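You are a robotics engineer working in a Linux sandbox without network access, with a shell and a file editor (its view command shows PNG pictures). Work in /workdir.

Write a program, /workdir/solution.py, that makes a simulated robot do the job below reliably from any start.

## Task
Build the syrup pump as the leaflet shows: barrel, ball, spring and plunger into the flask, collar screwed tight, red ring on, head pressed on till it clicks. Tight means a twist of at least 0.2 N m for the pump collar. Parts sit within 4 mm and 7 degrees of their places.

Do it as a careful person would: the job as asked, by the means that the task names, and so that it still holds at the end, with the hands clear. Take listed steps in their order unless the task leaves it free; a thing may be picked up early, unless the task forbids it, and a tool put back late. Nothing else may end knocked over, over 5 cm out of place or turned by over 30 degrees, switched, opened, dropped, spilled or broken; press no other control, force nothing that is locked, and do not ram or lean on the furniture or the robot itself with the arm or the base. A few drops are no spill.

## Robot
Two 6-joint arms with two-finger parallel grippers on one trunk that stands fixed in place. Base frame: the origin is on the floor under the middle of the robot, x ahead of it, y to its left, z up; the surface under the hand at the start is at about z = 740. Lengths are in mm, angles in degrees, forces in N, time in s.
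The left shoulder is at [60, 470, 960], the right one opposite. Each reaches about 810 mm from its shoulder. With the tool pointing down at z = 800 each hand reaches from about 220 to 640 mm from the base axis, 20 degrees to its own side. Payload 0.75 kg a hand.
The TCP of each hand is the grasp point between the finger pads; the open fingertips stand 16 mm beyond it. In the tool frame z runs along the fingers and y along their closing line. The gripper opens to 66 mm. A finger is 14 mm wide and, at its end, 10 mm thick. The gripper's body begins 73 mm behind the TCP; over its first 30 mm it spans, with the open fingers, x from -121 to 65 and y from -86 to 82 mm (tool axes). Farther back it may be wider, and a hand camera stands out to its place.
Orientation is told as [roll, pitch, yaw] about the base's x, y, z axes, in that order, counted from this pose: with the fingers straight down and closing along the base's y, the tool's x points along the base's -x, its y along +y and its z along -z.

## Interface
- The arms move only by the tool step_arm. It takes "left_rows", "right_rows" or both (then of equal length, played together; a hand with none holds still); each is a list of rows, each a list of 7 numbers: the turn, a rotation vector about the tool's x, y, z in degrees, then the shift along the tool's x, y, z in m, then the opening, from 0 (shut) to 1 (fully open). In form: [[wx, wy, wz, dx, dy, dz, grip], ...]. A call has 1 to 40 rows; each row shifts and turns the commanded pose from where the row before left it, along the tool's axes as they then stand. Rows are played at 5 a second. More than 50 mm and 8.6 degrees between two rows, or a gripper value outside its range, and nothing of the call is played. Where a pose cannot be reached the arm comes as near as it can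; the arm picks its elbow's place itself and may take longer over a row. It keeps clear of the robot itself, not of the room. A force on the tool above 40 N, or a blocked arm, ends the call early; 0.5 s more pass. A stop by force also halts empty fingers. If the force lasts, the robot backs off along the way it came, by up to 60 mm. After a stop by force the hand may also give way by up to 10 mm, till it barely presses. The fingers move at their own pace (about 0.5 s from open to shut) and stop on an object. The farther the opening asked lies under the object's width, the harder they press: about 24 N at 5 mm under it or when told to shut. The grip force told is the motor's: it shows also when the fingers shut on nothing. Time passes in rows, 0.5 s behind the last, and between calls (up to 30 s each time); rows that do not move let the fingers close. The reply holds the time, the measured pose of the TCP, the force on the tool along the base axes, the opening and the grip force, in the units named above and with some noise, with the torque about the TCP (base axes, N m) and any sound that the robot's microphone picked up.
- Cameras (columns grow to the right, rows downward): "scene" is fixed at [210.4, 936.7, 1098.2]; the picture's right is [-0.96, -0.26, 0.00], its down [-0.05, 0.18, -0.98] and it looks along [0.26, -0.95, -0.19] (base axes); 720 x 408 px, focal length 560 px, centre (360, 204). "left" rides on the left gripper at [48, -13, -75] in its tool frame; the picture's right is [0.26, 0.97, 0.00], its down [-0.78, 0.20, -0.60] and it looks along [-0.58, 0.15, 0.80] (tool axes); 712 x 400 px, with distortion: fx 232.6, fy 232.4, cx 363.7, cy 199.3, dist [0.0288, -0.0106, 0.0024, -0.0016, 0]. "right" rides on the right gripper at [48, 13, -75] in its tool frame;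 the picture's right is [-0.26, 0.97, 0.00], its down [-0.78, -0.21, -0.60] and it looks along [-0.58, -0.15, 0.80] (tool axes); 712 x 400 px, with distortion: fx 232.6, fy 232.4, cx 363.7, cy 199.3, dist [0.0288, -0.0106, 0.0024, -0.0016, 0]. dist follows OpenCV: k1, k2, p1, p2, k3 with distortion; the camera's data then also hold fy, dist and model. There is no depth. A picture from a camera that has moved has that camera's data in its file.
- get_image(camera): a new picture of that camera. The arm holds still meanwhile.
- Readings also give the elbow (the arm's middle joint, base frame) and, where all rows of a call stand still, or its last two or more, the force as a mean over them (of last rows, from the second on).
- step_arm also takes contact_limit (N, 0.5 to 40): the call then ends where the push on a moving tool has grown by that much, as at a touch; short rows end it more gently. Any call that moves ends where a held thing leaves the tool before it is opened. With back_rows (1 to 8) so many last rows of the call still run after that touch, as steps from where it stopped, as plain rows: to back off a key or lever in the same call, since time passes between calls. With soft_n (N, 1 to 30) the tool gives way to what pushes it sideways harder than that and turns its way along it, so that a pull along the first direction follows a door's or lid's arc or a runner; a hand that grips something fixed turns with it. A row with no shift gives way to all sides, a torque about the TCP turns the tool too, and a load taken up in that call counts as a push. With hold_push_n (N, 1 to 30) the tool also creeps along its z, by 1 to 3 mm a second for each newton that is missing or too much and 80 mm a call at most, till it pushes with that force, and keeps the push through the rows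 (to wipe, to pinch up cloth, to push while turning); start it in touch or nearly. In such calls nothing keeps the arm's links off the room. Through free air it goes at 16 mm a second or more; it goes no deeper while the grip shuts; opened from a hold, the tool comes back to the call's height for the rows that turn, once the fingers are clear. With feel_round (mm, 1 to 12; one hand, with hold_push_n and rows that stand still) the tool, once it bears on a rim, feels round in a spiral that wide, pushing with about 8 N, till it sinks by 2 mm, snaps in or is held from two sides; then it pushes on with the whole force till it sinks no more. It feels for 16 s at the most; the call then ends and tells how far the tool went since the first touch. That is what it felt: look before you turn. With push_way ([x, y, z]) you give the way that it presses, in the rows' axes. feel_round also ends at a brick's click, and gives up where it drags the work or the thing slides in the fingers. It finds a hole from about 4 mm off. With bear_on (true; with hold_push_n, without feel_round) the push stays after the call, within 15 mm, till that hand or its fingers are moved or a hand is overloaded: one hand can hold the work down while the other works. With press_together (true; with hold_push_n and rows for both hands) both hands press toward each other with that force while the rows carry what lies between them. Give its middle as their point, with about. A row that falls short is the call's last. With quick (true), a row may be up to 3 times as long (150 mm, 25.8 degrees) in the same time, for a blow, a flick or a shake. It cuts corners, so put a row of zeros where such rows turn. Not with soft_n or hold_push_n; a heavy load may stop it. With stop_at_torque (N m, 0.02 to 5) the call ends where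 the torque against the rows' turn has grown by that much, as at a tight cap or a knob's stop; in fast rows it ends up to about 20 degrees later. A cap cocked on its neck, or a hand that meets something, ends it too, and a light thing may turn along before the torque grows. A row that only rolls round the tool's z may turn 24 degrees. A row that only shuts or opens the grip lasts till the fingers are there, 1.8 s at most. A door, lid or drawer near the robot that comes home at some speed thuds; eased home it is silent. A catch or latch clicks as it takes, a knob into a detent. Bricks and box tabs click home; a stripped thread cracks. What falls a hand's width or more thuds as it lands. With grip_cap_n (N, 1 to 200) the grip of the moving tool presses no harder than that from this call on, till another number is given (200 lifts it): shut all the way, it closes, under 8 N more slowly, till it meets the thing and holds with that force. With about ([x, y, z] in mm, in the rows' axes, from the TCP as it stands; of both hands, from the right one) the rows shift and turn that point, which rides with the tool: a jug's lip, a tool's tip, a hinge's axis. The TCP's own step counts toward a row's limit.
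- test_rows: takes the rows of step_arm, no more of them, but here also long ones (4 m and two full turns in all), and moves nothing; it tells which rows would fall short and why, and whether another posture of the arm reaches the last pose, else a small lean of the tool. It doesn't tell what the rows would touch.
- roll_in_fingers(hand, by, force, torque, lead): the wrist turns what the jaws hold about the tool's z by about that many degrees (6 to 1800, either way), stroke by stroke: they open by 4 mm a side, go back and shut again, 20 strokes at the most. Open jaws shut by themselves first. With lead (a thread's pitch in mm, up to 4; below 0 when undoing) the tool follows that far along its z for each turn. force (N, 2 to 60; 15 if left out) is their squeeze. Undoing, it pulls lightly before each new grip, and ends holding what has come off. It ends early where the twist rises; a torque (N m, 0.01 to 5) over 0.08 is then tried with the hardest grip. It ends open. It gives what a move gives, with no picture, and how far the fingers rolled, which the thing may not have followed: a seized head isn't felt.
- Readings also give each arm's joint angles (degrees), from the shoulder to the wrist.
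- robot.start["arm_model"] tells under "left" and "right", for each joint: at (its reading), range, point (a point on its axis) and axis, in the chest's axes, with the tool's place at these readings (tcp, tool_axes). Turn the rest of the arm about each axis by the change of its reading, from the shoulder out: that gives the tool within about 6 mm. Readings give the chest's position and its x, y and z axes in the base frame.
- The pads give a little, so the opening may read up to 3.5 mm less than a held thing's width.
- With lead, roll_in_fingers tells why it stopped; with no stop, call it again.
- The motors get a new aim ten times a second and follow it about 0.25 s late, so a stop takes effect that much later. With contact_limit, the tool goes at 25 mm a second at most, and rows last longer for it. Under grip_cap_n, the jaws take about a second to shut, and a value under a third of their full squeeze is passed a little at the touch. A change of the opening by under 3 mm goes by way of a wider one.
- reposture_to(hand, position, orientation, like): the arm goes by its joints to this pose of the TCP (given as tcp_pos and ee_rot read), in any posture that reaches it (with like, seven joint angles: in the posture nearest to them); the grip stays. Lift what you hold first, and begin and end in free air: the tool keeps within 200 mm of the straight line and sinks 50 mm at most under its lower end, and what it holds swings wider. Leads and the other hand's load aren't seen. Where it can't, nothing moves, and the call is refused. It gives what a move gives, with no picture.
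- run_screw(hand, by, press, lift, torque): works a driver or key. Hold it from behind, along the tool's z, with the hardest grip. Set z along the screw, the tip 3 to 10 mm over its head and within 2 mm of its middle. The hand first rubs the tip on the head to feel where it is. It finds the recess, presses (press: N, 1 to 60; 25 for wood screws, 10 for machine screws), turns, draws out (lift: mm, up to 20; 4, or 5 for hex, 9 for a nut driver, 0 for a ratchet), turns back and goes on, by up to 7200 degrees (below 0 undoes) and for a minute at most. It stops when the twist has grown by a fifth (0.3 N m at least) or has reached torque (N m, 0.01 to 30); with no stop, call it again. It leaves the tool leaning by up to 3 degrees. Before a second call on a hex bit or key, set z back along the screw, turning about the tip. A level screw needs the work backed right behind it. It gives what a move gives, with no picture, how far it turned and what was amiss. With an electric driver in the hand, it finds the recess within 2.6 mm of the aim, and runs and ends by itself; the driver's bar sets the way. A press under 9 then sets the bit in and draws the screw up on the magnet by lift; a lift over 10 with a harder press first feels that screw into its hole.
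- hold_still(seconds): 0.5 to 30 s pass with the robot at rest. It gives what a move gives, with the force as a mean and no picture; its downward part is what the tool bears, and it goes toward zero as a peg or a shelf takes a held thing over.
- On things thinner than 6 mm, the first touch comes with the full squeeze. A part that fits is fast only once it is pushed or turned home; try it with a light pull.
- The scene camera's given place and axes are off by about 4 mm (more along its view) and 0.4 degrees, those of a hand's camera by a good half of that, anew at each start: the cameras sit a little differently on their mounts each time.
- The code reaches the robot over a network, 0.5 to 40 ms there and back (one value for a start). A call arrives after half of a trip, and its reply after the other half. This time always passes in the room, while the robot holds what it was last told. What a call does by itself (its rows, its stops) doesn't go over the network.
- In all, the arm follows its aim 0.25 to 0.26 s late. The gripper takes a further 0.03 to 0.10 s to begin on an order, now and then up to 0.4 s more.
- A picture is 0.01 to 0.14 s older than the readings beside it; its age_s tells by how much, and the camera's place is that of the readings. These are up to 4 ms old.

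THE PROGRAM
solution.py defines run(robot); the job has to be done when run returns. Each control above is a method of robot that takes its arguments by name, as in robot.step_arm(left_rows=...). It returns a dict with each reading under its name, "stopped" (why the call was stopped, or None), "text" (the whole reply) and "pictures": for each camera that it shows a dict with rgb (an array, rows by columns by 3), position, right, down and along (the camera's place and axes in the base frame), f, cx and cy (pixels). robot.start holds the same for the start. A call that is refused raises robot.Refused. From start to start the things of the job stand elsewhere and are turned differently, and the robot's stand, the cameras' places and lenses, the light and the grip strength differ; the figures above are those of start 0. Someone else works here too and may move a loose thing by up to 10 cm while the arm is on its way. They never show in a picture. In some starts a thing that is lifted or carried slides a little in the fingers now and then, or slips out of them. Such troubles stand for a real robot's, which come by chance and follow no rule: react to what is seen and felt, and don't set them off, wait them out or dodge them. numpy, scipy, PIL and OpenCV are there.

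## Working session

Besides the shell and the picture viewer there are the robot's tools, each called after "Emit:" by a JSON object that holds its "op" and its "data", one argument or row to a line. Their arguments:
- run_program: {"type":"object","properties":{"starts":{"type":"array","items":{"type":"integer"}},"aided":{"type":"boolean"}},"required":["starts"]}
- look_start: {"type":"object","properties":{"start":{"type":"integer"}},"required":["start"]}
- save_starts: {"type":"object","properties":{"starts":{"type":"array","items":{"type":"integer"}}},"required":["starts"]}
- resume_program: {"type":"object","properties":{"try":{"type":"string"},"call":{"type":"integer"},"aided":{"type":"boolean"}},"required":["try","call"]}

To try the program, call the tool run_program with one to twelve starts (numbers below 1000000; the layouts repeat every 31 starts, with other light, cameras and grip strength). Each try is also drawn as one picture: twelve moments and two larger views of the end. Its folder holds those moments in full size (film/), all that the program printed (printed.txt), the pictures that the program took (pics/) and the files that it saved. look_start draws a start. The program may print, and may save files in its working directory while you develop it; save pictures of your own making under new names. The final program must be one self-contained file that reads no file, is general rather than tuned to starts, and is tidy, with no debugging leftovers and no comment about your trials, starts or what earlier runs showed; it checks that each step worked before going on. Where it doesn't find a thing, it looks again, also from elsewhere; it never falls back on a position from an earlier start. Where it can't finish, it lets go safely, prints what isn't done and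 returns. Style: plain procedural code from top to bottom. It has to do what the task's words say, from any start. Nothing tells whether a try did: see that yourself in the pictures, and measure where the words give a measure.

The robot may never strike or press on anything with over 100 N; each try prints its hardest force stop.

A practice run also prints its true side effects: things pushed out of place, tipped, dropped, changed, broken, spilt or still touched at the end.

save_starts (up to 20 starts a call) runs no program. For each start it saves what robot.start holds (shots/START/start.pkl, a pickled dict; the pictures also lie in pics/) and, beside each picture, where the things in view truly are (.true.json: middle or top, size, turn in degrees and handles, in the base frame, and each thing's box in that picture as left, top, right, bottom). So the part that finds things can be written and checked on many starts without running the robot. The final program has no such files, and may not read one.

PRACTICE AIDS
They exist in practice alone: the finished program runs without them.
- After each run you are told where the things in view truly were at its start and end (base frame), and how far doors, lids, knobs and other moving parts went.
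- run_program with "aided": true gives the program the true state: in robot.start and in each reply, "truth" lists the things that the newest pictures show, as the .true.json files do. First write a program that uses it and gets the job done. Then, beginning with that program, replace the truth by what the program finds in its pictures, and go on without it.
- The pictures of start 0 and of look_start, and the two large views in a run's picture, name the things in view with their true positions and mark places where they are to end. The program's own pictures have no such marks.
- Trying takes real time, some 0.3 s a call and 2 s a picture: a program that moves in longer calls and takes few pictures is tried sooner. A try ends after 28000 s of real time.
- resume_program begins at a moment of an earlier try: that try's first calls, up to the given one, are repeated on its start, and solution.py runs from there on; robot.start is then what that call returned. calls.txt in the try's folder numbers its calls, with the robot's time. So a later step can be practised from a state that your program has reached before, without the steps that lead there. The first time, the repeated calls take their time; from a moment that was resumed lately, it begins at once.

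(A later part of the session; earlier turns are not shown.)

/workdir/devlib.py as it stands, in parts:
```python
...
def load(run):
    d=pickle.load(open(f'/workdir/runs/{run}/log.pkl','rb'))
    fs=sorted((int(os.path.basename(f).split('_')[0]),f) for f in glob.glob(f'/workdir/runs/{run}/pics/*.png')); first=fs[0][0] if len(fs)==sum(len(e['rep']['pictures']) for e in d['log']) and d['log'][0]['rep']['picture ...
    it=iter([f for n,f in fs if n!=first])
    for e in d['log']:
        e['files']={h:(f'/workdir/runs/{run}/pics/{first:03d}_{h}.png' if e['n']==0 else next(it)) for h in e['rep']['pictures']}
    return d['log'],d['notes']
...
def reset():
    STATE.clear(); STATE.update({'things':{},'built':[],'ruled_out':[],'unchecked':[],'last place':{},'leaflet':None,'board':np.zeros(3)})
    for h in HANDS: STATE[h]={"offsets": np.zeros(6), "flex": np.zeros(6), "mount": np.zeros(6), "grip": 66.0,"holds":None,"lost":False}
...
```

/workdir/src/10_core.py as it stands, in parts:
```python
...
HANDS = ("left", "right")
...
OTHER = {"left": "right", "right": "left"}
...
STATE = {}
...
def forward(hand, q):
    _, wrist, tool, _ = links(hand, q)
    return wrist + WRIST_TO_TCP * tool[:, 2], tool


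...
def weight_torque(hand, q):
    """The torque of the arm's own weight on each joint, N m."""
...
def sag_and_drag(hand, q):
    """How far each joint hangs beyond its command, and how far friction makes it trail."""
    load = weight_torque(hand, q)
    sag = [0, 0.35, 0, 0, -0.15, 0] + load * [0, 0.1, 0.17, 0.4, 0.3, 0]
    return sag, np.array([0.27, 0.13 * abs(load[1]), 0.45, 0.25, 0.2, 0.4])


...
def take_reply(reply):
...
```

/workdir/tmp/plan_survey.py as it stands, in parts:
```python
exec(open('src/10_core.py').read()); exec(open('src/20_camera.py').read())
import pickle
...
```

View /workdir/tmp/a.png

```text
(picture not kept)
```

```bash
cd /workdir; cat > tmp/lag.py <<'E'
from devlib import *
def moves(run):
    L=pickle.load(open(f'runs/{run}/log.pkl','rb'))['log']; reset(); prev=None; out=[]
    for e in L:
        if 'left_tcp_pos' not in e['rep']: continue
        take_reply(e['rep']); now={h:STATE[h]['q'].copy() for h in HANDS}
        if e['name']=='step_arm' and prev:
            h='left' if 'left_rows' in e['kw'] else 'right'
            out.append(dict(n=e['n'],h=h,rows=len(e['kw'][h+'_rows']),q0=prev[h],q=now[h],cmd=e['cal'][h]['command'],F=np.array(e['rep'][h+'_ft_force']),w=e['rep'][h+'_grip_width']))
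        prev=now
    return out
if __name__=='__main__':
    M=moves(sys.argv[1]); last={}
    for m in M:
        sag,drag=sag_and_drag(m['h'],m['q']); dc=m['cmd']-last.get(m['h'],m['cmd']); last[m['h']]=m['cmd']
        if int(sys.argv[2])<=m['n']<=int(sys.argv[3]): print(m['n'],m['h'][0],m['rows'],'dcmd',dc[:5],'dq',(m['q']-m['q0'])[:5],'lag-sag',(m['q']-m['cmd']-sag)[:5],'drag %.2f'%drag[1])
E
./py tmp/lag.py 026_start2 158 197; ./py tmp/lag.py 026_start15 434 475;  ./py tmp/lag.py 026_start15 166 176
```

```text
158 l 2 dcmd [0. 0. 0. 0. 0.] dq [ 0.03  0.18 -0.39  0.    0.3 ] lag-sag [-0.18 -0.18 -0.79  0.23  1.01] drag 1.25
159 l 4 dcmd [-3.99 -6.25 10.34  1.05 -6.04] dq [-3.41 -4.65  9.95  0.84 -6.42] lag-sag [ 0.4   1.44 -1.18  0.02  0.63] drag 1.22
160 l 6 dcmd [ 0.    4.55  1.01 -0.5  -3.1 ] dq [-0.21  2.37  1.68 -0.39 -3.45] lag-sag [ 0.2  -0.74 -0.49  0.14  0.28] drag 1.23
161 l 1 dcmd [ 0.   -2.18  0.    0.55  0.  ] dq [-0.02 -0.4   0.25  0.61 -0.17] lag-sag [ 0.17  1.04 -0.24  0.21  0.11] drag 1.22
162 l 4 dcmd [ 0.54  2.99 -0.26 -0.55 -1.  ] dq [ 0.19  1.11  0.58 -0.81 -1.07] lag-sag [-0.18 -0.84  0.61 -0.05  0.03] drag 1.22
163 l 1 dcmd [ 0.   -2.47  0.21  0.   -0.46] dq [ 0.02 -0.29 -0.24  0.21 -0.08] lag-sag [-0.16  1.35  0.16  0.15  0.42] drag 1.23
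164 l 1 dcmd [ 0.   -0.16  0.   -0.2  -0.02] dq [ 0.02 -0.38 -0.64 -0.15 -0.18] lag-sag [-0.13  1.12 -0.49  0.2   0.25] drag 1.23
165 l 1 dcmd [ 0.    2.49  0.   -0.14  1.03] dq [ 0.02  0.83  0.28 -0.27  1.29] lag-sag [-0.12 -0.53 -0.2   0.06  0.52] drag 1.23
166 l 8 dcmd [-0.12 -4.77 -1.65  0.08  4.72] dq [-0.02 -3.13 -1.73 -0.03  4.36] lag-sag [-0.02  1.11 -0.29 -0.05  0.16] drag 1.22
167 l 2 dcmd [0. 0. 0. 0. 0.] dq [ 0.02  0.   -0.23  0.2   0.72] lag-sag [ 0.01  1.11 -0.53  0.15  0.89] drag 1.22
168 l 4 dcmd [-4.13  3.8  -5.75  1.45  2.96] dq [-3.75  2.17 -5.04  1.07  2.41] lag-sag [ 0.39 -0.53  0.18 -0.22  0.34] drag 1.24
170 l 5 dcmd [ 7.75  2.25 -4.43 -1.84  2.18] dq [ 7.21  2.5  -4.98 -1.58  2.55] lag-sag [-0.15 -0.29 -0.38  0.02  0.71] drag 1.25
172 l 2 dcmd [0. 0. 0. 0. 0.] dq [ 0.01  0.22 -0.1  -0.04 -0.62] lag-sag [-0.14 -0.07 -0.48 -0.02  0.09] drag 1.26
173 l 4 dcmd [-4.05 -6.45 10.89  1.13 -6.39] dq [-3.49 -5.07 10.49  0.96 -6.04] lag-sag [ 0.42  1.33 -0.87 -0.19  0.43] drag 1.22
174 l 6 dcmd [ 0.    4.56  0.99 -0.25 -3.09] dq [-0.21  2.51  1.18  0.05 -3.19] lag-sag [ 0.21 -0.73 -0.66  0.12  0.34] drag 1.23
175 l 1 dcmd [ 0.   -2.1   0.    0.    0.53] dq [ 0.   -0.13  0.29  0.13  0.84] lag-sag [ 0.22  1.24 -0.37  0.24  0.64] drag 1.22
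176 l 1 dcmd [ 0.   -0.31 -0.77  0.   -0.97] dq [-0.02 -0.34 -0.3  -0.14 -0.76] lag-sag [0.2  1.21 0.1  0.11 0.85] drag 1.23
177 l 5 dcmd [ 0.27  3.22  0.95 -0.25 -0.56] dq [-0.    1.04  0.95  0.02 -1.59] lag-sag [-0.08 -0.98  0.1   0.38 -0.18] drag 1.23
178 l 1 dcmd [ 0.   -2.45  0.    0.6  -0.43] dq [-0.   -0.34  0.11  0.03  0.21] lag-sag [-0.08  1.13  0.22 -0.19  0.46] drag 1.22
179 l 1 dcmd [ 0.   -0.16  0.    0.   -0.37] dq [-0.02 -0.17 -0.17  0.3  -0.37] lag-sag [-0.1   1.13  0.04  0.12  0.46] drag 1.23
180 l 2 dcmd [0. 0. 0. 0. 0.] dq [ 0.03 -0.2   0.03  0.07 -0.54] lag-sag [-0.07  0.93  0.07  0.19 -0.08] drag 1.23
181 l 6 dcmd [-0.07 -2.2  -1.01  0.18  2.64] dq [-0.01 -2.09 -0.47  0.2   2.86] lag-sag [-0.01  1.04  0.6   0.21  0.14] drag 1.22
183 l 15 dcmd [-10.7  -50.89  60.13   0.86   8.85] dq [-10.41 -51.8   58.65   0.59   8.97] lag-sag [ 0.28  0.56 -0.83 -0.06  0.33] drag 0.66
185 l 5 dcmd [-11.66  -4.     5.12  -1.57  -1.31] dq [-11.83  -3.91   5.17  -1.31  -1.24] lag-sag [ 0.11  0.7  -0.77  0.19  0.39] drag 0.60
187 l 4 dcmd [ 7.08  1.89  0.12  1.09 -0.43] dq [ 6.68  0.58  0.27  1.02 -0.33] lag-sag [-0.29 -0.61 -0.61  0.12  0.49] drag 0.61
188 l 4 dcmd [-0.27  0.88  1.16 -0.49 -2.02] dq [ 0.03  0.92  0.82 -0.5  -1.6 ] lag-sag [ 0.01 -0.58 -0.94  0.11  0.92] drag 0.61
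189 l 1 dcmd [0.   0.29 0.   0.35 0.72] dq [ 0.01  0.06  0.52  0.33 -0.09] lag-sag [ 0.02 -0.8  -0.41  0.08  0.11] drag 0.61
190 l 1 dcmd [ 0.    0.    0.   -0.39 -0.65] dq [-0.04  0.36  0.05 -0.21 -0.29] lag-sag [-0.02 -0.44 -0.36  0.25  0.47] drag 0.61
191 l 1 dcmd [ 0.   -1.42 -0.77  0.   -0.27] dq [ 0.01 -0.68 -0.06 -0.1  -0.46] lag-sag [-0.    0.3   0.35  0.16  0.27] drag 0.61
192 l 1 dcmd [0.   0.   0.   0.41 0.49] dq [-0.02 -0.05 -0.04  0.02  0.49] lag-sag [-0.02  0.25  0.31 -0.23  0.28] drag 0.61
193 l 1 dcmd [ 0.    1.    0.    0.1  -0.45] dq [ 0.    0.01 -0.04  0.43 -0.21] lag-sag [-0.02 -0.74  0.27  0.11  0.52] drag 0.61
194 l 1 dcmd [ 0.    0.21  0.   -0.44 -0.07] dq [-0.    0.08  0.04 -0.12 -0.21] lag-sag [-0.02 -0.87  0.31  0.43  0.38] drag 0.61
195 l 1 dcmd [ 0.    0.    0.   -0.12  0.57] dq [ 0.02  0.24 -0.1  -0.4   0.49] lag-sag [-0.   -0.63  0.22  0.15  0.3 ] drag 0.61
196 l 1 dcmd [ 0.    0.    0.    0.46 -0.35] dq [ 0.    0.03  0.02  0.34 -0.18] lag-sag [ 0.   -0.59  0.24  0.02  0.47] drag 0.61
197 l 8 dcmd [ 0.    0.97  1.97 -0.37 -2.2 ] dq [ 0.03  0.46  0.61 -0.17 -1.48] lag-sag [ 0.03 -1.1  -1.12  0.21  1.19] drag 0.61
434 r 4 dcmd [-4.2  -5.23  8.04  1.59 -6.38] dq [-3.66 -4.05  8.13  1.6  -6.17] lag-sag [ 0.44  1.69 -1.52  0.07  0.87] drag 1.31
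435 r 6 dcmd [ 0.    5.38 -0.47 -1.59 -2.1 ] dq [-0.06  2.49  1.44 -1.49 -3.01] lag-sag [ 0.37 -1.19  0.41  0.17 -0.04] drag 1.30
436 r 1 dcmd [ 0.12 -2.33 -0.81 -0.24  0.35] dq [-0.    0.09 -1.81 -0.    0.95] lag-sag [ 0.25  1.23 -0.6   0.41  0.56] drag 1.31
437 r 1 dcmd [-0.01  0.    1.27 -0.33 -0.8 ] dq [ 0.03 -0.13  0.96 -0.99 -0.84] lag-sag [ 0.3   1.11 -0.91 -0.25  0.51] drag 1.31
438 r 5 dcmd [-0.11  3.4  -1.74  0.72 -0.18] dq [-0.06  1.79 -1.5   1.09  0.14] lag-sag [ 0.35 -0.5  -0.66  0.12  0.83] drag 1.31
439 r 1 dcmd [ 0.08 -2.35  0.79 -0.47  0.16] dq [-0.01 -0.07 -0.   -0.21  0.2 ] lag-sag [ 0.26  1.78 -1.45  0.38  0.87] drag 1.31
440 r 1 dcmd [-0.02 -0.51  0.6  -0.23 -0.53] dq [-0.02 -0.88  0.91 -0.19 -0.71] lag-sag [ 0.25  1.41 -1.14  0.42  0.7 ] drag 1.31
441 r 1 dcmd [0.   2.68 0.   0.   0.88] dq [ 0.    0.32  1.1  -0.96 -0.02] lag-sag [ 0.26 -0.94 -0.03 -0.54 -0.19] drag 1.30
442 r 8 dcmd [ 0.26 -6.21  1.54  1.15  2.58] dq [ 0.01 -4.27  1.15  1.84  2.82] lag-sag [ 0.01  1.   -0.43  0.15  0.04] drag 1.30
443 r 2 dcmd [0. 0. 0. 0. 0.] dq [ 0.   -0.17  0.26  0.13  0.33] lag-sag [ 0.02  0.83 -0.16  0.28  0.37] drag 1.30
444 r 4 dcmd [-3.27 -8.26 13.72 -0.36 -7.51] dq [-2.92 -7.91 12.92 -0.48 -7.19] lag-sag [ 0.37  1.22 -0.95  0.17  0.68] drag 1.26
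446 r 5 dcmd [  7.1   13.43 -22.91   0.53  13.06] dq [  6.48  11.73 -22.01   0.18  12.5 ] lag-sag [-0.25 -0.53 -0.07 -0.21  0.12] drag 1.32
448 r 2 dcmd [0. 0. 0. 0. 0.] dq [ 0.05  0.51 -1.1   0.15  0.83] lag-sag [-0.2  -0.01 -1.18 -0.06  0.95] drag 1.32
449 r 4 dcmd [-4.18 -5.3   8.28  0.87 -6.15] dq [-3.49 -4.24  9.24  0.53 -7.14] lag-sag [ 0.49  1.06 -0.21 -0.38 -0.04] drag 1.30
450 r 6 dcmd [ 0.    5.38 -1.38 -1.6  -2.09] dq [-0.08  3.87 -1.42 -1.04 -1.66] lag-sag [ 0.41 -0.46 -0.25  0.18  0.4 ] drag 1.31
451 r 1 dcmd [ 0.16 -2.05  0.   -0.1   1.01] dq [-0.01 -0.04 -0.33  0.22  0.82] lag-sag [ 0.24  1.55 -0.57  0.5   0.21] drag 1.31
452 r 1 dcmd [-0.05 -0.63  0.79 -0.39 -1.03] dq [-0.02 -0.61 -0.1  -0.23 -0.35] lag-sag [ 0.27  1.57 -1.46  0.66  0.89] drag 1.31
453 r 1 dcmd [-0.02 -0.12  0.6  -0.25 -0.4 ] dq [-0.02 -0.02  0.33 -0.6  -0.16] lag-sag [ 0.26  1.66 -1.73  0.3   1.13] drag 1.31
454 r 1 dcmd [ 0.5  -0.09  0.01  0.   -0.01] dq [ 0.01 -0.51  1.25 -0.73 -1.13] lag-sag [-0.23  1.25 -0.49 -0.42  0.  ] drag 1.31
455 r 7 dcmd [-0.59  3.96 -1.78  0.89  0.01] dq [ 0.02  1.87 -1.03  1.43 -0.17] lag-sag [ 0.38 -0.84  0.26  0.12 -0.18] drag 1.31
456 r 1 dcmd [ 0.1  -2.26  0.   -0.53  0.32] dq [ 0.   -0.39 -0.22 -0.44  0.17] lag-sag [ 0.28  1.03  0.04  0.21 -0.32] drag 1.31
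457 r 1 dcmd [-0.01  2.19  0.   -0.14  0.36] dq [ 0.   -0.06  0.73 -0.82  0.15] lag-sag [ 0.29 -1.22  0.77 -0.47 -0.52] drag 1.31
458 r 1 dcmd [ 0.   -2.36  0.    0.   -1.01] dq [ 0.01 -0.41 -0.25  0.49 -0.36] lag-sag [0.31 0.73 0.51 0.03 0.12] drag 1.31
459 r 8 dcmd [ 0.31 -4.33  1.66  1.8   3.1 ] dq [-0.01 -3.89  0.71  1.2   2.97] lag-sag [-0.01  1.17 -0.44 -0.58 -0.02] drag 1.30
460 r 2 dcmd [0. 0. 0. 0. 0.] dq [ 0.03 -0.04 -0.02  0.49  0.21] lag-sag [ 0.02  1.13 -0.46 -0.09  0.2 ] drag 1.30
461 r 4 dcmd [ 3.74  5.42 -7.79 -1.02  5.66] dq [ 3.49  3.92 -7.71 -0.93  5.73] lag-sag [-0.24 -0.39 -0.39 -0.02  0.27] drag 1.32
463 r 4 dcmd [ -5.5  -16.17  28.55  -3.46 -14.97] dq [ -4.95 -14.6   28.24  -3.54 -15.26] lag-sag [ 0.3   1.24 -0.66 -0.08 -0.02] drag 1.23
465 r 2 dcmd [0. 0. 0. 0. 0.] dq [-0.16 -0.2   0.17 -0.24  0.02] lag-sag [ 0.14  1.05 -0.49 -0.31 -0.  ] drag 1.23
466 r 4 dcmd [  2.54  10.94 -13.61  -5.51   1.58] dq [  2.09   9.3  -12.91  -4.99   1.69] lag-sag [-0.3  -0.63  0.19  0.18  0.11] drag 1.29
467 r 4 dcmd [-0.27  2.94 -0.72 -1.98 -2.23] dq [ 0.03  3.06 -1.09 -1.94 -1.99] lag-sag [-0.   -0.52 -0.18  0.23  0.36] drag 1.29
468 r 1 dcmd [ 0.26 -2.1   0.21  0.78  0.98] dq [-0.   -0.38 -0.11  0.54  0.62] lag-sag [-0.27  1.2  -0.5  -0.01 -0.01] drag 1.29
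469 r 4 dcmd [-0.26  3.21  0.26 -1.43 -1.53] dq [ 0.04  1.41  0.31 -1.03 -1.1 ] lag-sag [ 0.04 -0.59 -0.45  0.39  0.43] drag 1.29
470 r 1 dcmd [-0.2  -2.32  0.    0.09  0.17] dq [-0.03 -0.28 -0.   -0.17  0.2 ] lag-sag [ 0.21  1.45 -0.45  0.13  0.47] drag 1.29
471 r 1 dcmd [ 0.   -0.28  0.    0.   -0.26] dq [ 0.01 -0.12 -0.17  0.13 -0.01] lag-sag [ 0.22  1.6  -0.63  0.26  0.71] drag 1.29
472 r 1 dcmd [ 0.   -0.14  0.    0.   -0.08] dq [-0.03 -0.36  0.02 -0.42 -0.83] lag-sag [ 0.19  1.38 -0.61 -0.16 -0.04] drag 1.29
473 r 2 dcmd [0. 0. 0. 0. 0.] dq [ 0.01  0.   -0.06 -0.17  0.04] lag-sag [ 0.2   1.38 -0.67 -0.33  0.  ] drag 1.29
474 r 6 dcmd [ 0.2  -2.51  0.62  1.61  1.63] dq [-0.   -2.4   0.31  1.69  1.74] lag-sag [-0.    1.49 -0.99 -0.26  0.11] drag 1.29
166 l 4 dcmd [ 3.61  6.75 -7.2  -0.11  2.47] dq [ 3.12  5.23 -7.01 -0.03  2.46] lag-sag [-0.29 -0.48  0.04 -0.04  0.24] drag 1.28
167 l 4 dcmd [-0.27  1.69  2.62  0.31 -3.8 ] dq [-0.    1.56  2.29  0.33 -3.82] lag-sag [-0.02 -0.62 -0.29 -0.02  0.21] drag 1.28
168 l 1 dcmd [ 0.   -2.38  0.    0.   -0.03] dq [ 0.02 -0.79  0.67 -0.2  -0.39] lag-sag [-0.    0.98  0.38 -0.21 -0.15] drag 1.28
169 l 1 dcmd [ 0.    2.15 -0.8   0.    0.49] dq [-0.04  0.21 -0.36  0.02  0.45] lag-sag [-0.05 -0.97  0.82 -0.19 -0.19] drag 1.28
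170 l 1 dcmd [ 0.   -2.3   0.    0.04 -0.8 ] dq [ 0.05 -0.1  -0.7   0.09 -0.19] lag-sag [ 0.    1.23  0.11 -0.14  0.42] drag 1.28
171 l 1 dcmd [ 0.    0.    0.   -0.39  0.92] dq [-0.01 -0.53  0.17 -0.45  0.53] lag-sag [-0.01  0.7   0.28 -0.2   0.03] drag 1.28
172 l 8 dcmd [-0.    3.22  1.18  0.37 -1.66] dq [-0.    1.73  1.3   0.52 -1.82] lag-sag [-0.01 -0.79  0.41 -0.05 -0.14] drag 1.28
173 l 1 dcmd [ 0.   -2.31 -0.81 -0.28  0.34] dq [-0.05 -0.31 -1.05  0.25  0.75] lag-sag [-0.06  1.21  0.18  0.48  0.26] drag 1.28
174 l 1 dcmd [ 0.   -0.05  0.   -0.03 -0.3 ] dq [ 0.03 -0.25 -0.12 -0.13  0.07] lag-sag [-0.03  1.01  0.05  0.38  0.63] drag 1.28
175 l 1 dcmd [ 0.    2.23  0.   -0.14 -0.08] dq [ 0.01  0.58 -0.01 -0.44 -0.4 ] lag-sag [-0.02 -0.64  0.04  0.07  0.31] drag 1.29
176 l 2 dcmd [0. 0. 0. 0. 0.] dq [ 0.04  0.16 -0.29 -0.03  0.33] lag-sag [ 0.02 -0.48 -0.24  0.04  0.64] drag 1.29
```

```bash
cd /workdir; cat > tmp/lag2.py <<'E'
from devlib import *
for run in sys.argv[1:]:
    L=pickle.load(open(f'runs/{run}/log.pkl','rb'))['log']; reset(); prev=None; rows=[]; idle=[]; cam=[]
    for e in L:
        r=e['rep']
        if 'left_tcp_pos' in r:
            take_reply(r); now={h:(np.array(r[h+'_tcp_pos']),STATE[h]['q'].copy(),np.delete(r[h+'_joint angles'],2)) for h in HANDS}
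            if prev and e['name']=='step_arm':
                h='left' if 'left_rows' in e['kw'] else 'right'; o=OTHER[h]
                if np.abs(np.array(e['kw'][h+'_rows'])[:,:6]).max()<1e-9: rows.append(np.r_[e['n'],now[h][0]-prev[h][0],now[h][2]-prev[h][2]])
                idle.append(np.r_[e['n'],now[o][0]-prev[o][0],now[o][2]-prev[o][2]])
            prev=now
        if e['name']=='get_image':
            h=e['kw']['camera']; p=r['pictures'][h]; P=forward(h,STATE[h]['q']); cam.append(np.r_[e['n'],(np.array(p['position'])-P[0])@P[1],np.array(p['along'])@P[1]*57.3] if h=='left' else np.full(7,np.nan))
    print(run); print(np.array(rows)[:40]); print('idle std',np.std(idle,0)); print(np.array(idle)[100:115]); cam=np.array(cam); print('cam',np.nanstd(cam,0)); print(cam[20:40]); print(L[53]['rep'].keys())
E
./py tmp/lag2.py 026_start2
```

```text
026_start2
[[  5.   -0.5   0.    0.2   0.    0.    0.   -0.1   0.2   0. ]
 [ 22.   -0.5  -0.2  -1.8   0.1   0.    0.4  -0.4  -0.6   0.3]
 [ 24.   -0.4  -0.3  -0.4   0.    0.    0.1   0.2   0.    0. ]
 [ 27.   -0.3  -0.2   0.1   0.    0.    0.   -0.1   0.1   0. ]
 [ 44.    0.5  -0.5   0.4  -0.1   0.    0.    0.    0.    0. ]
 [ 46.    0.8  -0.3   0.7   0.    0.   -0.1   0.   -0.1   0. ]
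 [ 49.   -0.2   0.2   0.4  -0.1  -0.2   0.    0.    0.    0. ]
 [ 54.   -0.1   0.5   0.3  -0.1  -0.2   0.3   0.   -0.2   0. ]
 [ 61.    0.1   0.   -0.3   0.    0.    0.   -0.1   0.    0. ]
 [ 86.    0.1  -0.1   0.1   0.    0.    0.    0.1   0.    0. ]
 [ 88.    0.    0.    1.1   0.   -0.2  -0.1   0.    0.    0. ]
 [ 94.    0.    0.    0.    0.    0.    0.    0.    0.    0. ]
 [ 99.    0.2   0.3   0.2  -0.1   0.   -0.1   0.3   0.1  -0.4]
 [105.    0.1  -0.6  -0.2   0.    0.1   0.   -0.2   0.    0. ]
 [117.    0.4   1.   -0.7   0.    0.    0.1   0.   -0.6   0.1]
 [120.    0.    0.    0.    0.    0.    0.    0.    0.    0. ]
 [125.    0.2   0.3  -0.5   0.1  -0.1   0.3  -0.4  -0.3   0.3]
 [131.    0.4  -1.6   1.5   0.   -0.2  -0.1   0.2  -0.1   0. ]
 [147.   -0.3   1.1   0.    0.    0.    0.   -0.2   0.2  -0.2]
 [149.    0.2   0.    0.8   0.    0.   -0.1  -0.1   0.1   0.1]
 [150.    0.2  -0.2   0.2   0.    0.   -0.1   0.    0.    0. ]
 [153.    0.3  -0.3   0.1   0.    0.   -0.1   0.1   0.    0. ]
 [158.   -0.2  -0.3   0.1   0.1   0.3  -0.4   0.    0.4   0. ]
 [167.   -1.6   0.5   0.9   0.   -0.1  -0.1   0.2   0.5   0. ]
 [172.    1.2  -1.6  -1.5   0.1   0.1   0.1   0.   -0.8   0. ]
 [180.    1.1  -2.1   2.3   0.   -0.2   0.    0.1  -0.4   0. ]
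 [290.   -2.4  -1.5   0.    0.3   0.    0.    0.    0.    0. ]
 [292.    1.1  -1.3   2.5   0.   -0.3  -0.1   0.1  -0.1   0.1]
 [297.    0.    0.3   0.2   0.    0.    0.1   0.    0.    0. ]
 [302.   -0.3   1.3  -0.2   0.   -0.1   0.3  -0.1  -0.2   0. ]
 [310.    0.2  -0.1   0.7   0.1  -0.1   0.   -0.2  -0.1   0.1]
 [327.    0.1   0.    0.1   0.    0.    0.    0.    0.    0. ]
 [329.   -0.9  -0.3   0.2   0.1   0.    0.3   0.1   0.    0. ]
 [334.    0.5  -0.2  -0.5   0.1   0.1  -0.2   0.    0.    0. ]
 [339.    1.   -1.3  -1.    0.    0.6  -1.   -0.2   0.3   0.2]
 [350.   -0.3  -0.2  -0.5   0.2   0.    0.1  -0.5  -0.1   0.2]
 [366.    0.    0.1  -0.1   0.    0.    0.    0.    0.    0. ]
 [381.    0.    0.   -0.1   0.    0.    0.    0.    0.    0. ]
 [729.   -1.1   0.2  -0.1   0.    0.   -0.2   0.8   0.3  -0.7]]
idle std [207.49   0.08   0.07   0.06   0.01   0.02   0.02   0.01   0.01   0.01]
[[140.    0.    0.    0.    0.    0.    0.    0.    0.    0. ]
 [141.    0.    0.    0.    0.    0.    0.1   0.    0.    0. ]
 [142.    0.    0.    0.    0.    0.    0.    0.    0.    0. ]
 [143.    0.    0.    0.    0.    0.    0.    0.    0.    0. ]
 [144.    0.    0.    0.1   0.    0.    0.    0.    0.    0. ]
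 [145.    0.    0.    0.    0.    0.    0.    0.    0.    0. ]
 [147.    0.    0.    0.1   0.    0.    0.    0.    0.    0. ]
 [148.    0.    0.    0.   -0.1   0.    0.    0.    0.    0. ]
 [149.    0.    0.    0.    0.    0.    0.    0.    0.    0. ]
 [150.    0.    0.    0.    0.    0.    0.    0.    0.    0. ]
 [151.   -0.1  -0.1   0.1   0.    0.    0.    0.    0.    0. ]
 [153.    0.    0.    0.    0.    0.    0.    0.    0.1   0. ]
 [154.    0.    0.    0.1   0.   -0.1   0.    0.    0.    0. ]
 [156.    0.   -0.1   0.    0.    0.    0.    0.    0.    0. ]
 [158.    0.    0.    0.    0.    0.    0.    0.    0.    0. ]]
cam [204.84   0.33   0.31   0.22   0.03   0.04   0.02]
[[ 51.    48.27 -13.04 -74.84 -33.08   8.8   45.95]
 [ 53.    48.53 -13.03 -75.07 -33.11   8.7   45.95]
 [ 63.    48.19 -12.93 -74.92 -33.05   8.77  45.97]
 [ 65.    47.63 -12.14 -74.4  -33.01   8.72  46.01]
 [ 67.    47.37 -12.32 -74.78 -32.99   8.7   46.03]
 [ 85.    47.46 -11.96 -74.4  -33.05   8.74  45.98]
 [ 90.    47.6  -12.43 -74.76 -33.04   8.74  45.99]
 [ 92.    47.53 -12.21 -74.33 -33.02   8.74  46.01]
 [   nan    nan    nan    nan    nan    nan    nan]
 [   nan    nan    nan    nan    nan    nan    nan]
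 [   nan    nan    nan    nan    nan    nan    nan]
 [   nan    nan    nan    nan    nan    nan    nan]
 [122.    47.49 -13.01 -74.69 -33.07   8.77  45.96]
 [124.    47.93 -12.95 -74.51 -33.1    8.71  45.96]
 [133.    47.56 -13.25 -74.92 -33.07   8.71  45.97]
 [135.    48.1  -12.9  -74.78 -33.07   8.74  45.97]
 [137.    47.89 -13.09 -74.77 -33.02   8.77  46.  ]
 [146.    48.53 -12.8  -74.75 -33.08   8.71  45.97]
 [152.    48.19 -13.12 -74.8  -33.07   8.68  45.99]
 [155.    47.98 -12.94 -74.82 -33.12   8.73  45.93]]
dict_keys(['stopped', 'text', 'taken', 'truth', 'pictures'])
```

```bash
cd /workdir; cat > tmp/lag3.py <<'E'
import sys; sys.path.insert(0,'/workdir/tmp')
from lag import *
A=[]
for run in sys.argv[1:]:
    M=moves(run); last={}
    for m in M:
        dc=m['cmd']-last.get(m['h'],m['cmd']); last[m['h']]=m['cmd']
        if abs(m['q']-m['cmd']).max()>4: continue
        A.append((run,m['h'],m['rows'],dc,m['q']-m['q0'],m['q']-m['cmd'],weight_torque(m['h'],m['q']),m['q']))
for j in range(6):
    for kind in('long','short'):
        R=[a for a in A if (a[2]>2 and abs(a[4][j])>0.8 if kind=='long' else a[2]==1 and abs(a[4][j])>.15 and a[3][j]*a[4][j]>0.02) ]
        if len(R)<10: continue
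        w=np.array([np.sign(a[4][j]) for a in R]); ld=np.array([a[6][j] for a in R]); y=np.array([a[5][j] for a in R])
        X=np.c_[np.ones(len(w)),ld,-w,-w*abs(ld)] if j in(1,2,3,4) else np.c_[np.ones(len(w)),-w]
        wt=np.ones(len(y))
        for _ in range(6):
            c=np.linalg.lstsq(X*wt[:,None],y*wt,rcond=None)[0]; r=y-X@c; wt=1/np.sqrt(1+(r/.4)**2)
        old=np.array([a[5][j]-sag_and_drag(a[1],a[7])[0][j]+np.sign(a[4][j])*sag_and_drag(a[1],a[7])[1][j] for a in R])
        print(j,kind,len(R),'coef',np.round(c,3).tolist(),'mad %.2f old %.2f'%(1.48*np.median(abs(r)),1.48*np.median(abs(old))),'load',np.percentile(ld,[5,50,95]),'per run',[ (round(float(np.median((r*w)[[a[0]==run for a in R]])),2)) for run in sys.argv[1:][:6] if any(a[0]==run for a in R)])
E
./py tmp/lag3.py 026_start2 026_start15; ./py tmp/lag3.py $(ls runs | grep "02[345]_start" | head -30)
```

```text
0 long 276 coef [0.128, 0.288] mad 0.26 old 0.22 load [0. 0. 0.] per run [0.02, -0.02]
0 short 21 coef [0.675, 0.301] mad 0.24 old 1.04 load [0. 0. 0.] per run [0.0]
1 long 441 coef [0.05, 0.155, 0.142, 0.082] mad 0.19 old 0.28 load [2.23 5.84 9.85] per run [-0.01, 0.02]
1 short 88 coef [-0.001, 0.152, 0.155, 0.09] mad 0.22 old 0.31 load [ 2.62  8.37 10.05] per run [0.05, -0.02]
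2 long 413 coef [1.829, -0.411, 0.693, -0.057] mad 0.43 old 0.53 load [3.17 3.83 4.14] per run [-0.1, 0.17]
2 short 26 coef [0.573, -0.172, -1.37, 0.497] mad 0.45 old 1.20 load [3.42 3.94 4.17] per run [-0.07, 0.09]
3 long 263 coef [-0.015, 0.517, 0.152, 0.009] mad 0.28 old 0.33 load [-0.47  0.03  0.25] per run [-0.02, 0.04]
3 short 166 coef [-0.08, 0.265, 0.104, 0.016] mad 0.28 old 0.34 load [-0.32  0.04  0.22] per run [-0.0, -0.06]
4 long 437 coef [0.069, 1.275, -0.015, 1.033] mad 0.59 old 0.52 load [-0.37  0.1   0.47] per run [-0.09, 0.17]
4 short 128 coef [0.221, 1.342, -0.043, 0.412] mad 0.67 old 0.74 load [-0.37  0.45  0.47] per run [-0.0, 0.02]
5 long 339 coef [0.11, 0.29] mad 0.36 old 0.38 load [-0.01  0.    0.01] per run [-0.01, 0.02]
5 short 15 coef [0.501, 0.53] mad 0.50 old 1.13 load [-0.01  0.    0.  ] per run [-0.03, 0.39]
0 long 570 coef [-0.033, 0.298] mad 0.14 old 0.15 load [0. 0. 0.] per run [-0.05, -0.11, 0.03, -0.01, -0.01, 0.02]
1 long 600 coef [-0.049, 0.163, 0.05, 0.088] mad 0.19 old 0.37 load [3.54 5.62 9.23] per run [-0.01, -0.04, -0.0, -0.01, 0.02, -0.05]
2 long 597 coef [0.73, -0.048, 0.652, -0.047] mad 0.24 old 0.26 load [3.55 3.83 4.07] per run [0.05, 0.04, 0.04, -0.07, 0.01, 0.04]
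3 long 555 coef [-0.009, 0.345, 0.163, 0.299] mad 0.17 old 0.18 load [-0.52  0.03  0.43] per run [-0.02, -0.08, 0.06, 0.06, 0.01, -0.05]
4 long 600 coef [-0.041, 0.193, 0.078, 0.39] mad 0.25 old 0.29 load [-0.05  0.1   0.39] per run [-0.01, 0.05, 0.04, 0.06, 0.04, -0.04]
5 long 593 coef [-0.029, 0.313] mad 0.24 old 0.25 load [-0.05  0.01  0.03] per run [0.09, 0.04, 0.02, -0.02, 0.03, -0.09]
```

```bash
cd /workdir; python3 - <<'E'
s=open('src/10_core.py').read()
s=s.replace("sag = [0, 0.35, 0, 0, -0.15, 0] + load * [0, 0.1, 0.17, 0.4, 0.3, 0]","sag = load * [0, 0.158, 0.145, 0.4, 0.2, 0] - [0, 0, 0, 0, 0.04, 0]")
s=s.replace("np.array([0.27, 0.13 * abs(load[1]), 0.45, 0.25, 0.2, 0.4])","np.array([0.29, 0.1 + 0.087 * abs(load[1]), 0.47, 0.2, 0.15, 0.3])")
open('src/10_core.py','w').write(s)
E
cat > tmp/lag4.py <<'E'
import sys; sys.path.insert(0,'/workdir/tmp')
from lag import *
for run in sys.argv[1:]:
    M=[m for m in moves(run) if m['h']=='left' and m['rows']>2 and abs(m['q']-m['cmd']).max()<4]; R=[]
    for m in M:
        sag,drag=sag_and_drag('left',m['q']); d=m['q']-m['q0']; r=m['q']-m['cmd']-sag+np.sign(d)*drag; r[abs(d)<.6]=np.nan; R.append(np.r_[m['n'],r])
    R=np.array(R); print(run)
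    for k in range(0,len(R),12): print(np.nanmedian(R[k:k+12],0),np.nanstd(R[k:k+12,1:],0))
E
./py tmp/lag4.py 026_start2 026_start15 2>&1 | grep -v Warn
```

```text
  for k in range(0,len(R),12): print(np.nanmedian(R[k:k+12],0),np.nanstd(R[k:k+12,1:],0))
  var = nanvar(a, axis=axis, dtype=dtype, out=out, ddof=ddof,
026_start2
[15.   -0.02  0.05 -0.05 -0.05 -0.07 -0.07] [0.13 0.3  0.36 0.22 0.3  0.26]
[67.    0.01 -0.07  0.12 -0.18 -0.05  0.02] [0.09 0.18 0.14 0.23 0.25 0.16]
[124.5    0.03   0.02  -0.14   0.05   0.3   -0.01] [0.04 0.34 0.27 0.16 0.2  0.21]
[157.5    0.1    0.1   -0.22   0.     0.31  -0.03] [0.06 0.19 0.33 0.17 0.26 0.07]
[186.     0.01   0.    -0.24   0.03   0.21   0.03] [0.11 0.18 0.32 0.13 0.32 0.11]
[210.     0.04   0.01  -0.13   0.06   0.33  -0.01] [0.11 0.37 0.2  0.11 0.18 0.2 ]
[226.     0.08  -0.08   0.1    0.04   0.23   0.  ] [0.13 0.39 0.18 0.13 0.37 0.17]
[245.     0.17   0.04  -0.05   0.21   0.22   0.05] [0.09 0.1  0.17 0.11 0.26 0.17]
[269.     0.26  -0.03   0.15   0.16   0.29   0.07] [0.1  0.4  0.17 0.15 0.3  0.09]
[296.5    0.35  -0.07   0.02   0.16   0.2   -0.02] [0.08 0.48 0.26 0.13 0.19 0.21]
[329.     0.3   -0.21   0.47   0.19  -0.09   0.3 ] [0.08 0.69 0.28 0.13 0.21 0.22]
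[358.5    0.59   0.17  -0.44   0.01   0.83   0.38] [0.18 0.19 0.34 0.32 0.31 0.4 ]
[390.5    0.63   0.05  -0.42   0.05   1.     0.37] [0.17 0.1  0.16 0.24 0.16 0.43]
[422.     0.35   0.12  -0.44   0.27   0.97   0.22] [0.16 0.17 0.15 0.28 0.09 0.34]
[451.     0.68   0.15  -0.64  -0.01   1.09   0.43] [0.27 0.12 0.13 0.27 0.14 0.45]
[483.     0.74   0.05  -0.57  -0.37   1.16   0.87] [0.26 0.16 0.11 0.49 0.1  0.54]
[515.     0.71   0.09  -0.93  -0.18   1.71   0.69] [0.1  0.14 0.16 0.24 0.31 0.33]
[547.     0.8   -0.05  -0.8   -0.04   1.56   0.48] [0.22 0.15 0.13 0.34 0.24 0.44]
[579.     1.01  -0.09  -0.79  -0.33   1.47   0.83] [0.14 0.18 0.15 0.3  0.2  0.41]
[611.     0.74  -0.04  -0.88   0.06   1.67   0.34] [0.25 0.21 0.12 0.36 0.15 0.56]
[643.     1.15   0.23  -1.17  -0.39   1.87   0.98] [0.29 0.16 0.22 0.42 0.2  0.63]
[675.     1.11   0.14  -1.21  -0.48   1.98   1.33] [0.25 0.16 0.11 0.31 0.18 0.49]
[707.     0.5    0.14  -1.2   -0.04   1.84  -0.17] [0.39 0.28 0.24 0.66 0.37 0.83]
[728.5    0.79   0.06  -0.68   0.77   1.39  -0.59] [0.   0.23 0.06 0.64 0.06 0.73]
026_start15
[15.   -0.04 -0.12 -0.19 -0.14  0.1  -0.15] [0.15 0.21 0.33 0.28 0.22 0.39]
[68.   -0.04 -0.02 -0.07 -0.2   0.11  0.02] [0.03 0.16 0.37 0.09 0.34 0.14]
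[96.5   0.04 -0.    0.07 -0.24 -0.08 -0.12] [0.09 0.17 0.2  0.06 0.26 0.16]
[127.5   -0.     0.06  -0.19  -0.     0.26  -0.03] [0.07 0.2  0.39 0.31 0.27 0.33]
[162.     0.01   0.13   0.01  -0.06   0.07   0.11] [0.1  0.15 0.33 0.16 0.2  0.18]
[196.    -0.09  -0.04   0.09   0.01   0.03  -0.22] [0.12 0.14 0.3  0.27 0.16 0.25]
[244.5   -0.03  -0.08   0.05    nan  -0.01  -0.2 ] [0.06 0.12 0.27  nan 0.19 0.13]
[285.5    0.01   0.19   0.07    nan  -0.3    0.26] [0.1  0.14 0.36  nan 0.24 0.11]
[375.    -0.07   0.37   0.17  -0.1   -0.49   0.32] [0.09 0.19 0.4  0.   0.28 0.25]
[412.5   -0.03   0.14   0.13  -0.38  -0.27   0.21] [0.1  0.44 0.3  0.04 0.19 0.24]
[497.    -0.01   0.25   0.19  -0.33  -0.32   0.23] [0.07 0.23 0.41 0.18 0.19 0.18]
[519.     0.02   0.03   0.23  -0.3   -0.23   0.34] [0.11 0.23 0.18 0.19 0.14 0.17]
[546.     0.07  -0.04   0.36  -0.45  -0.5    0.33] [0.1  0.3  0.31 0.19 0.25 0.14]
```

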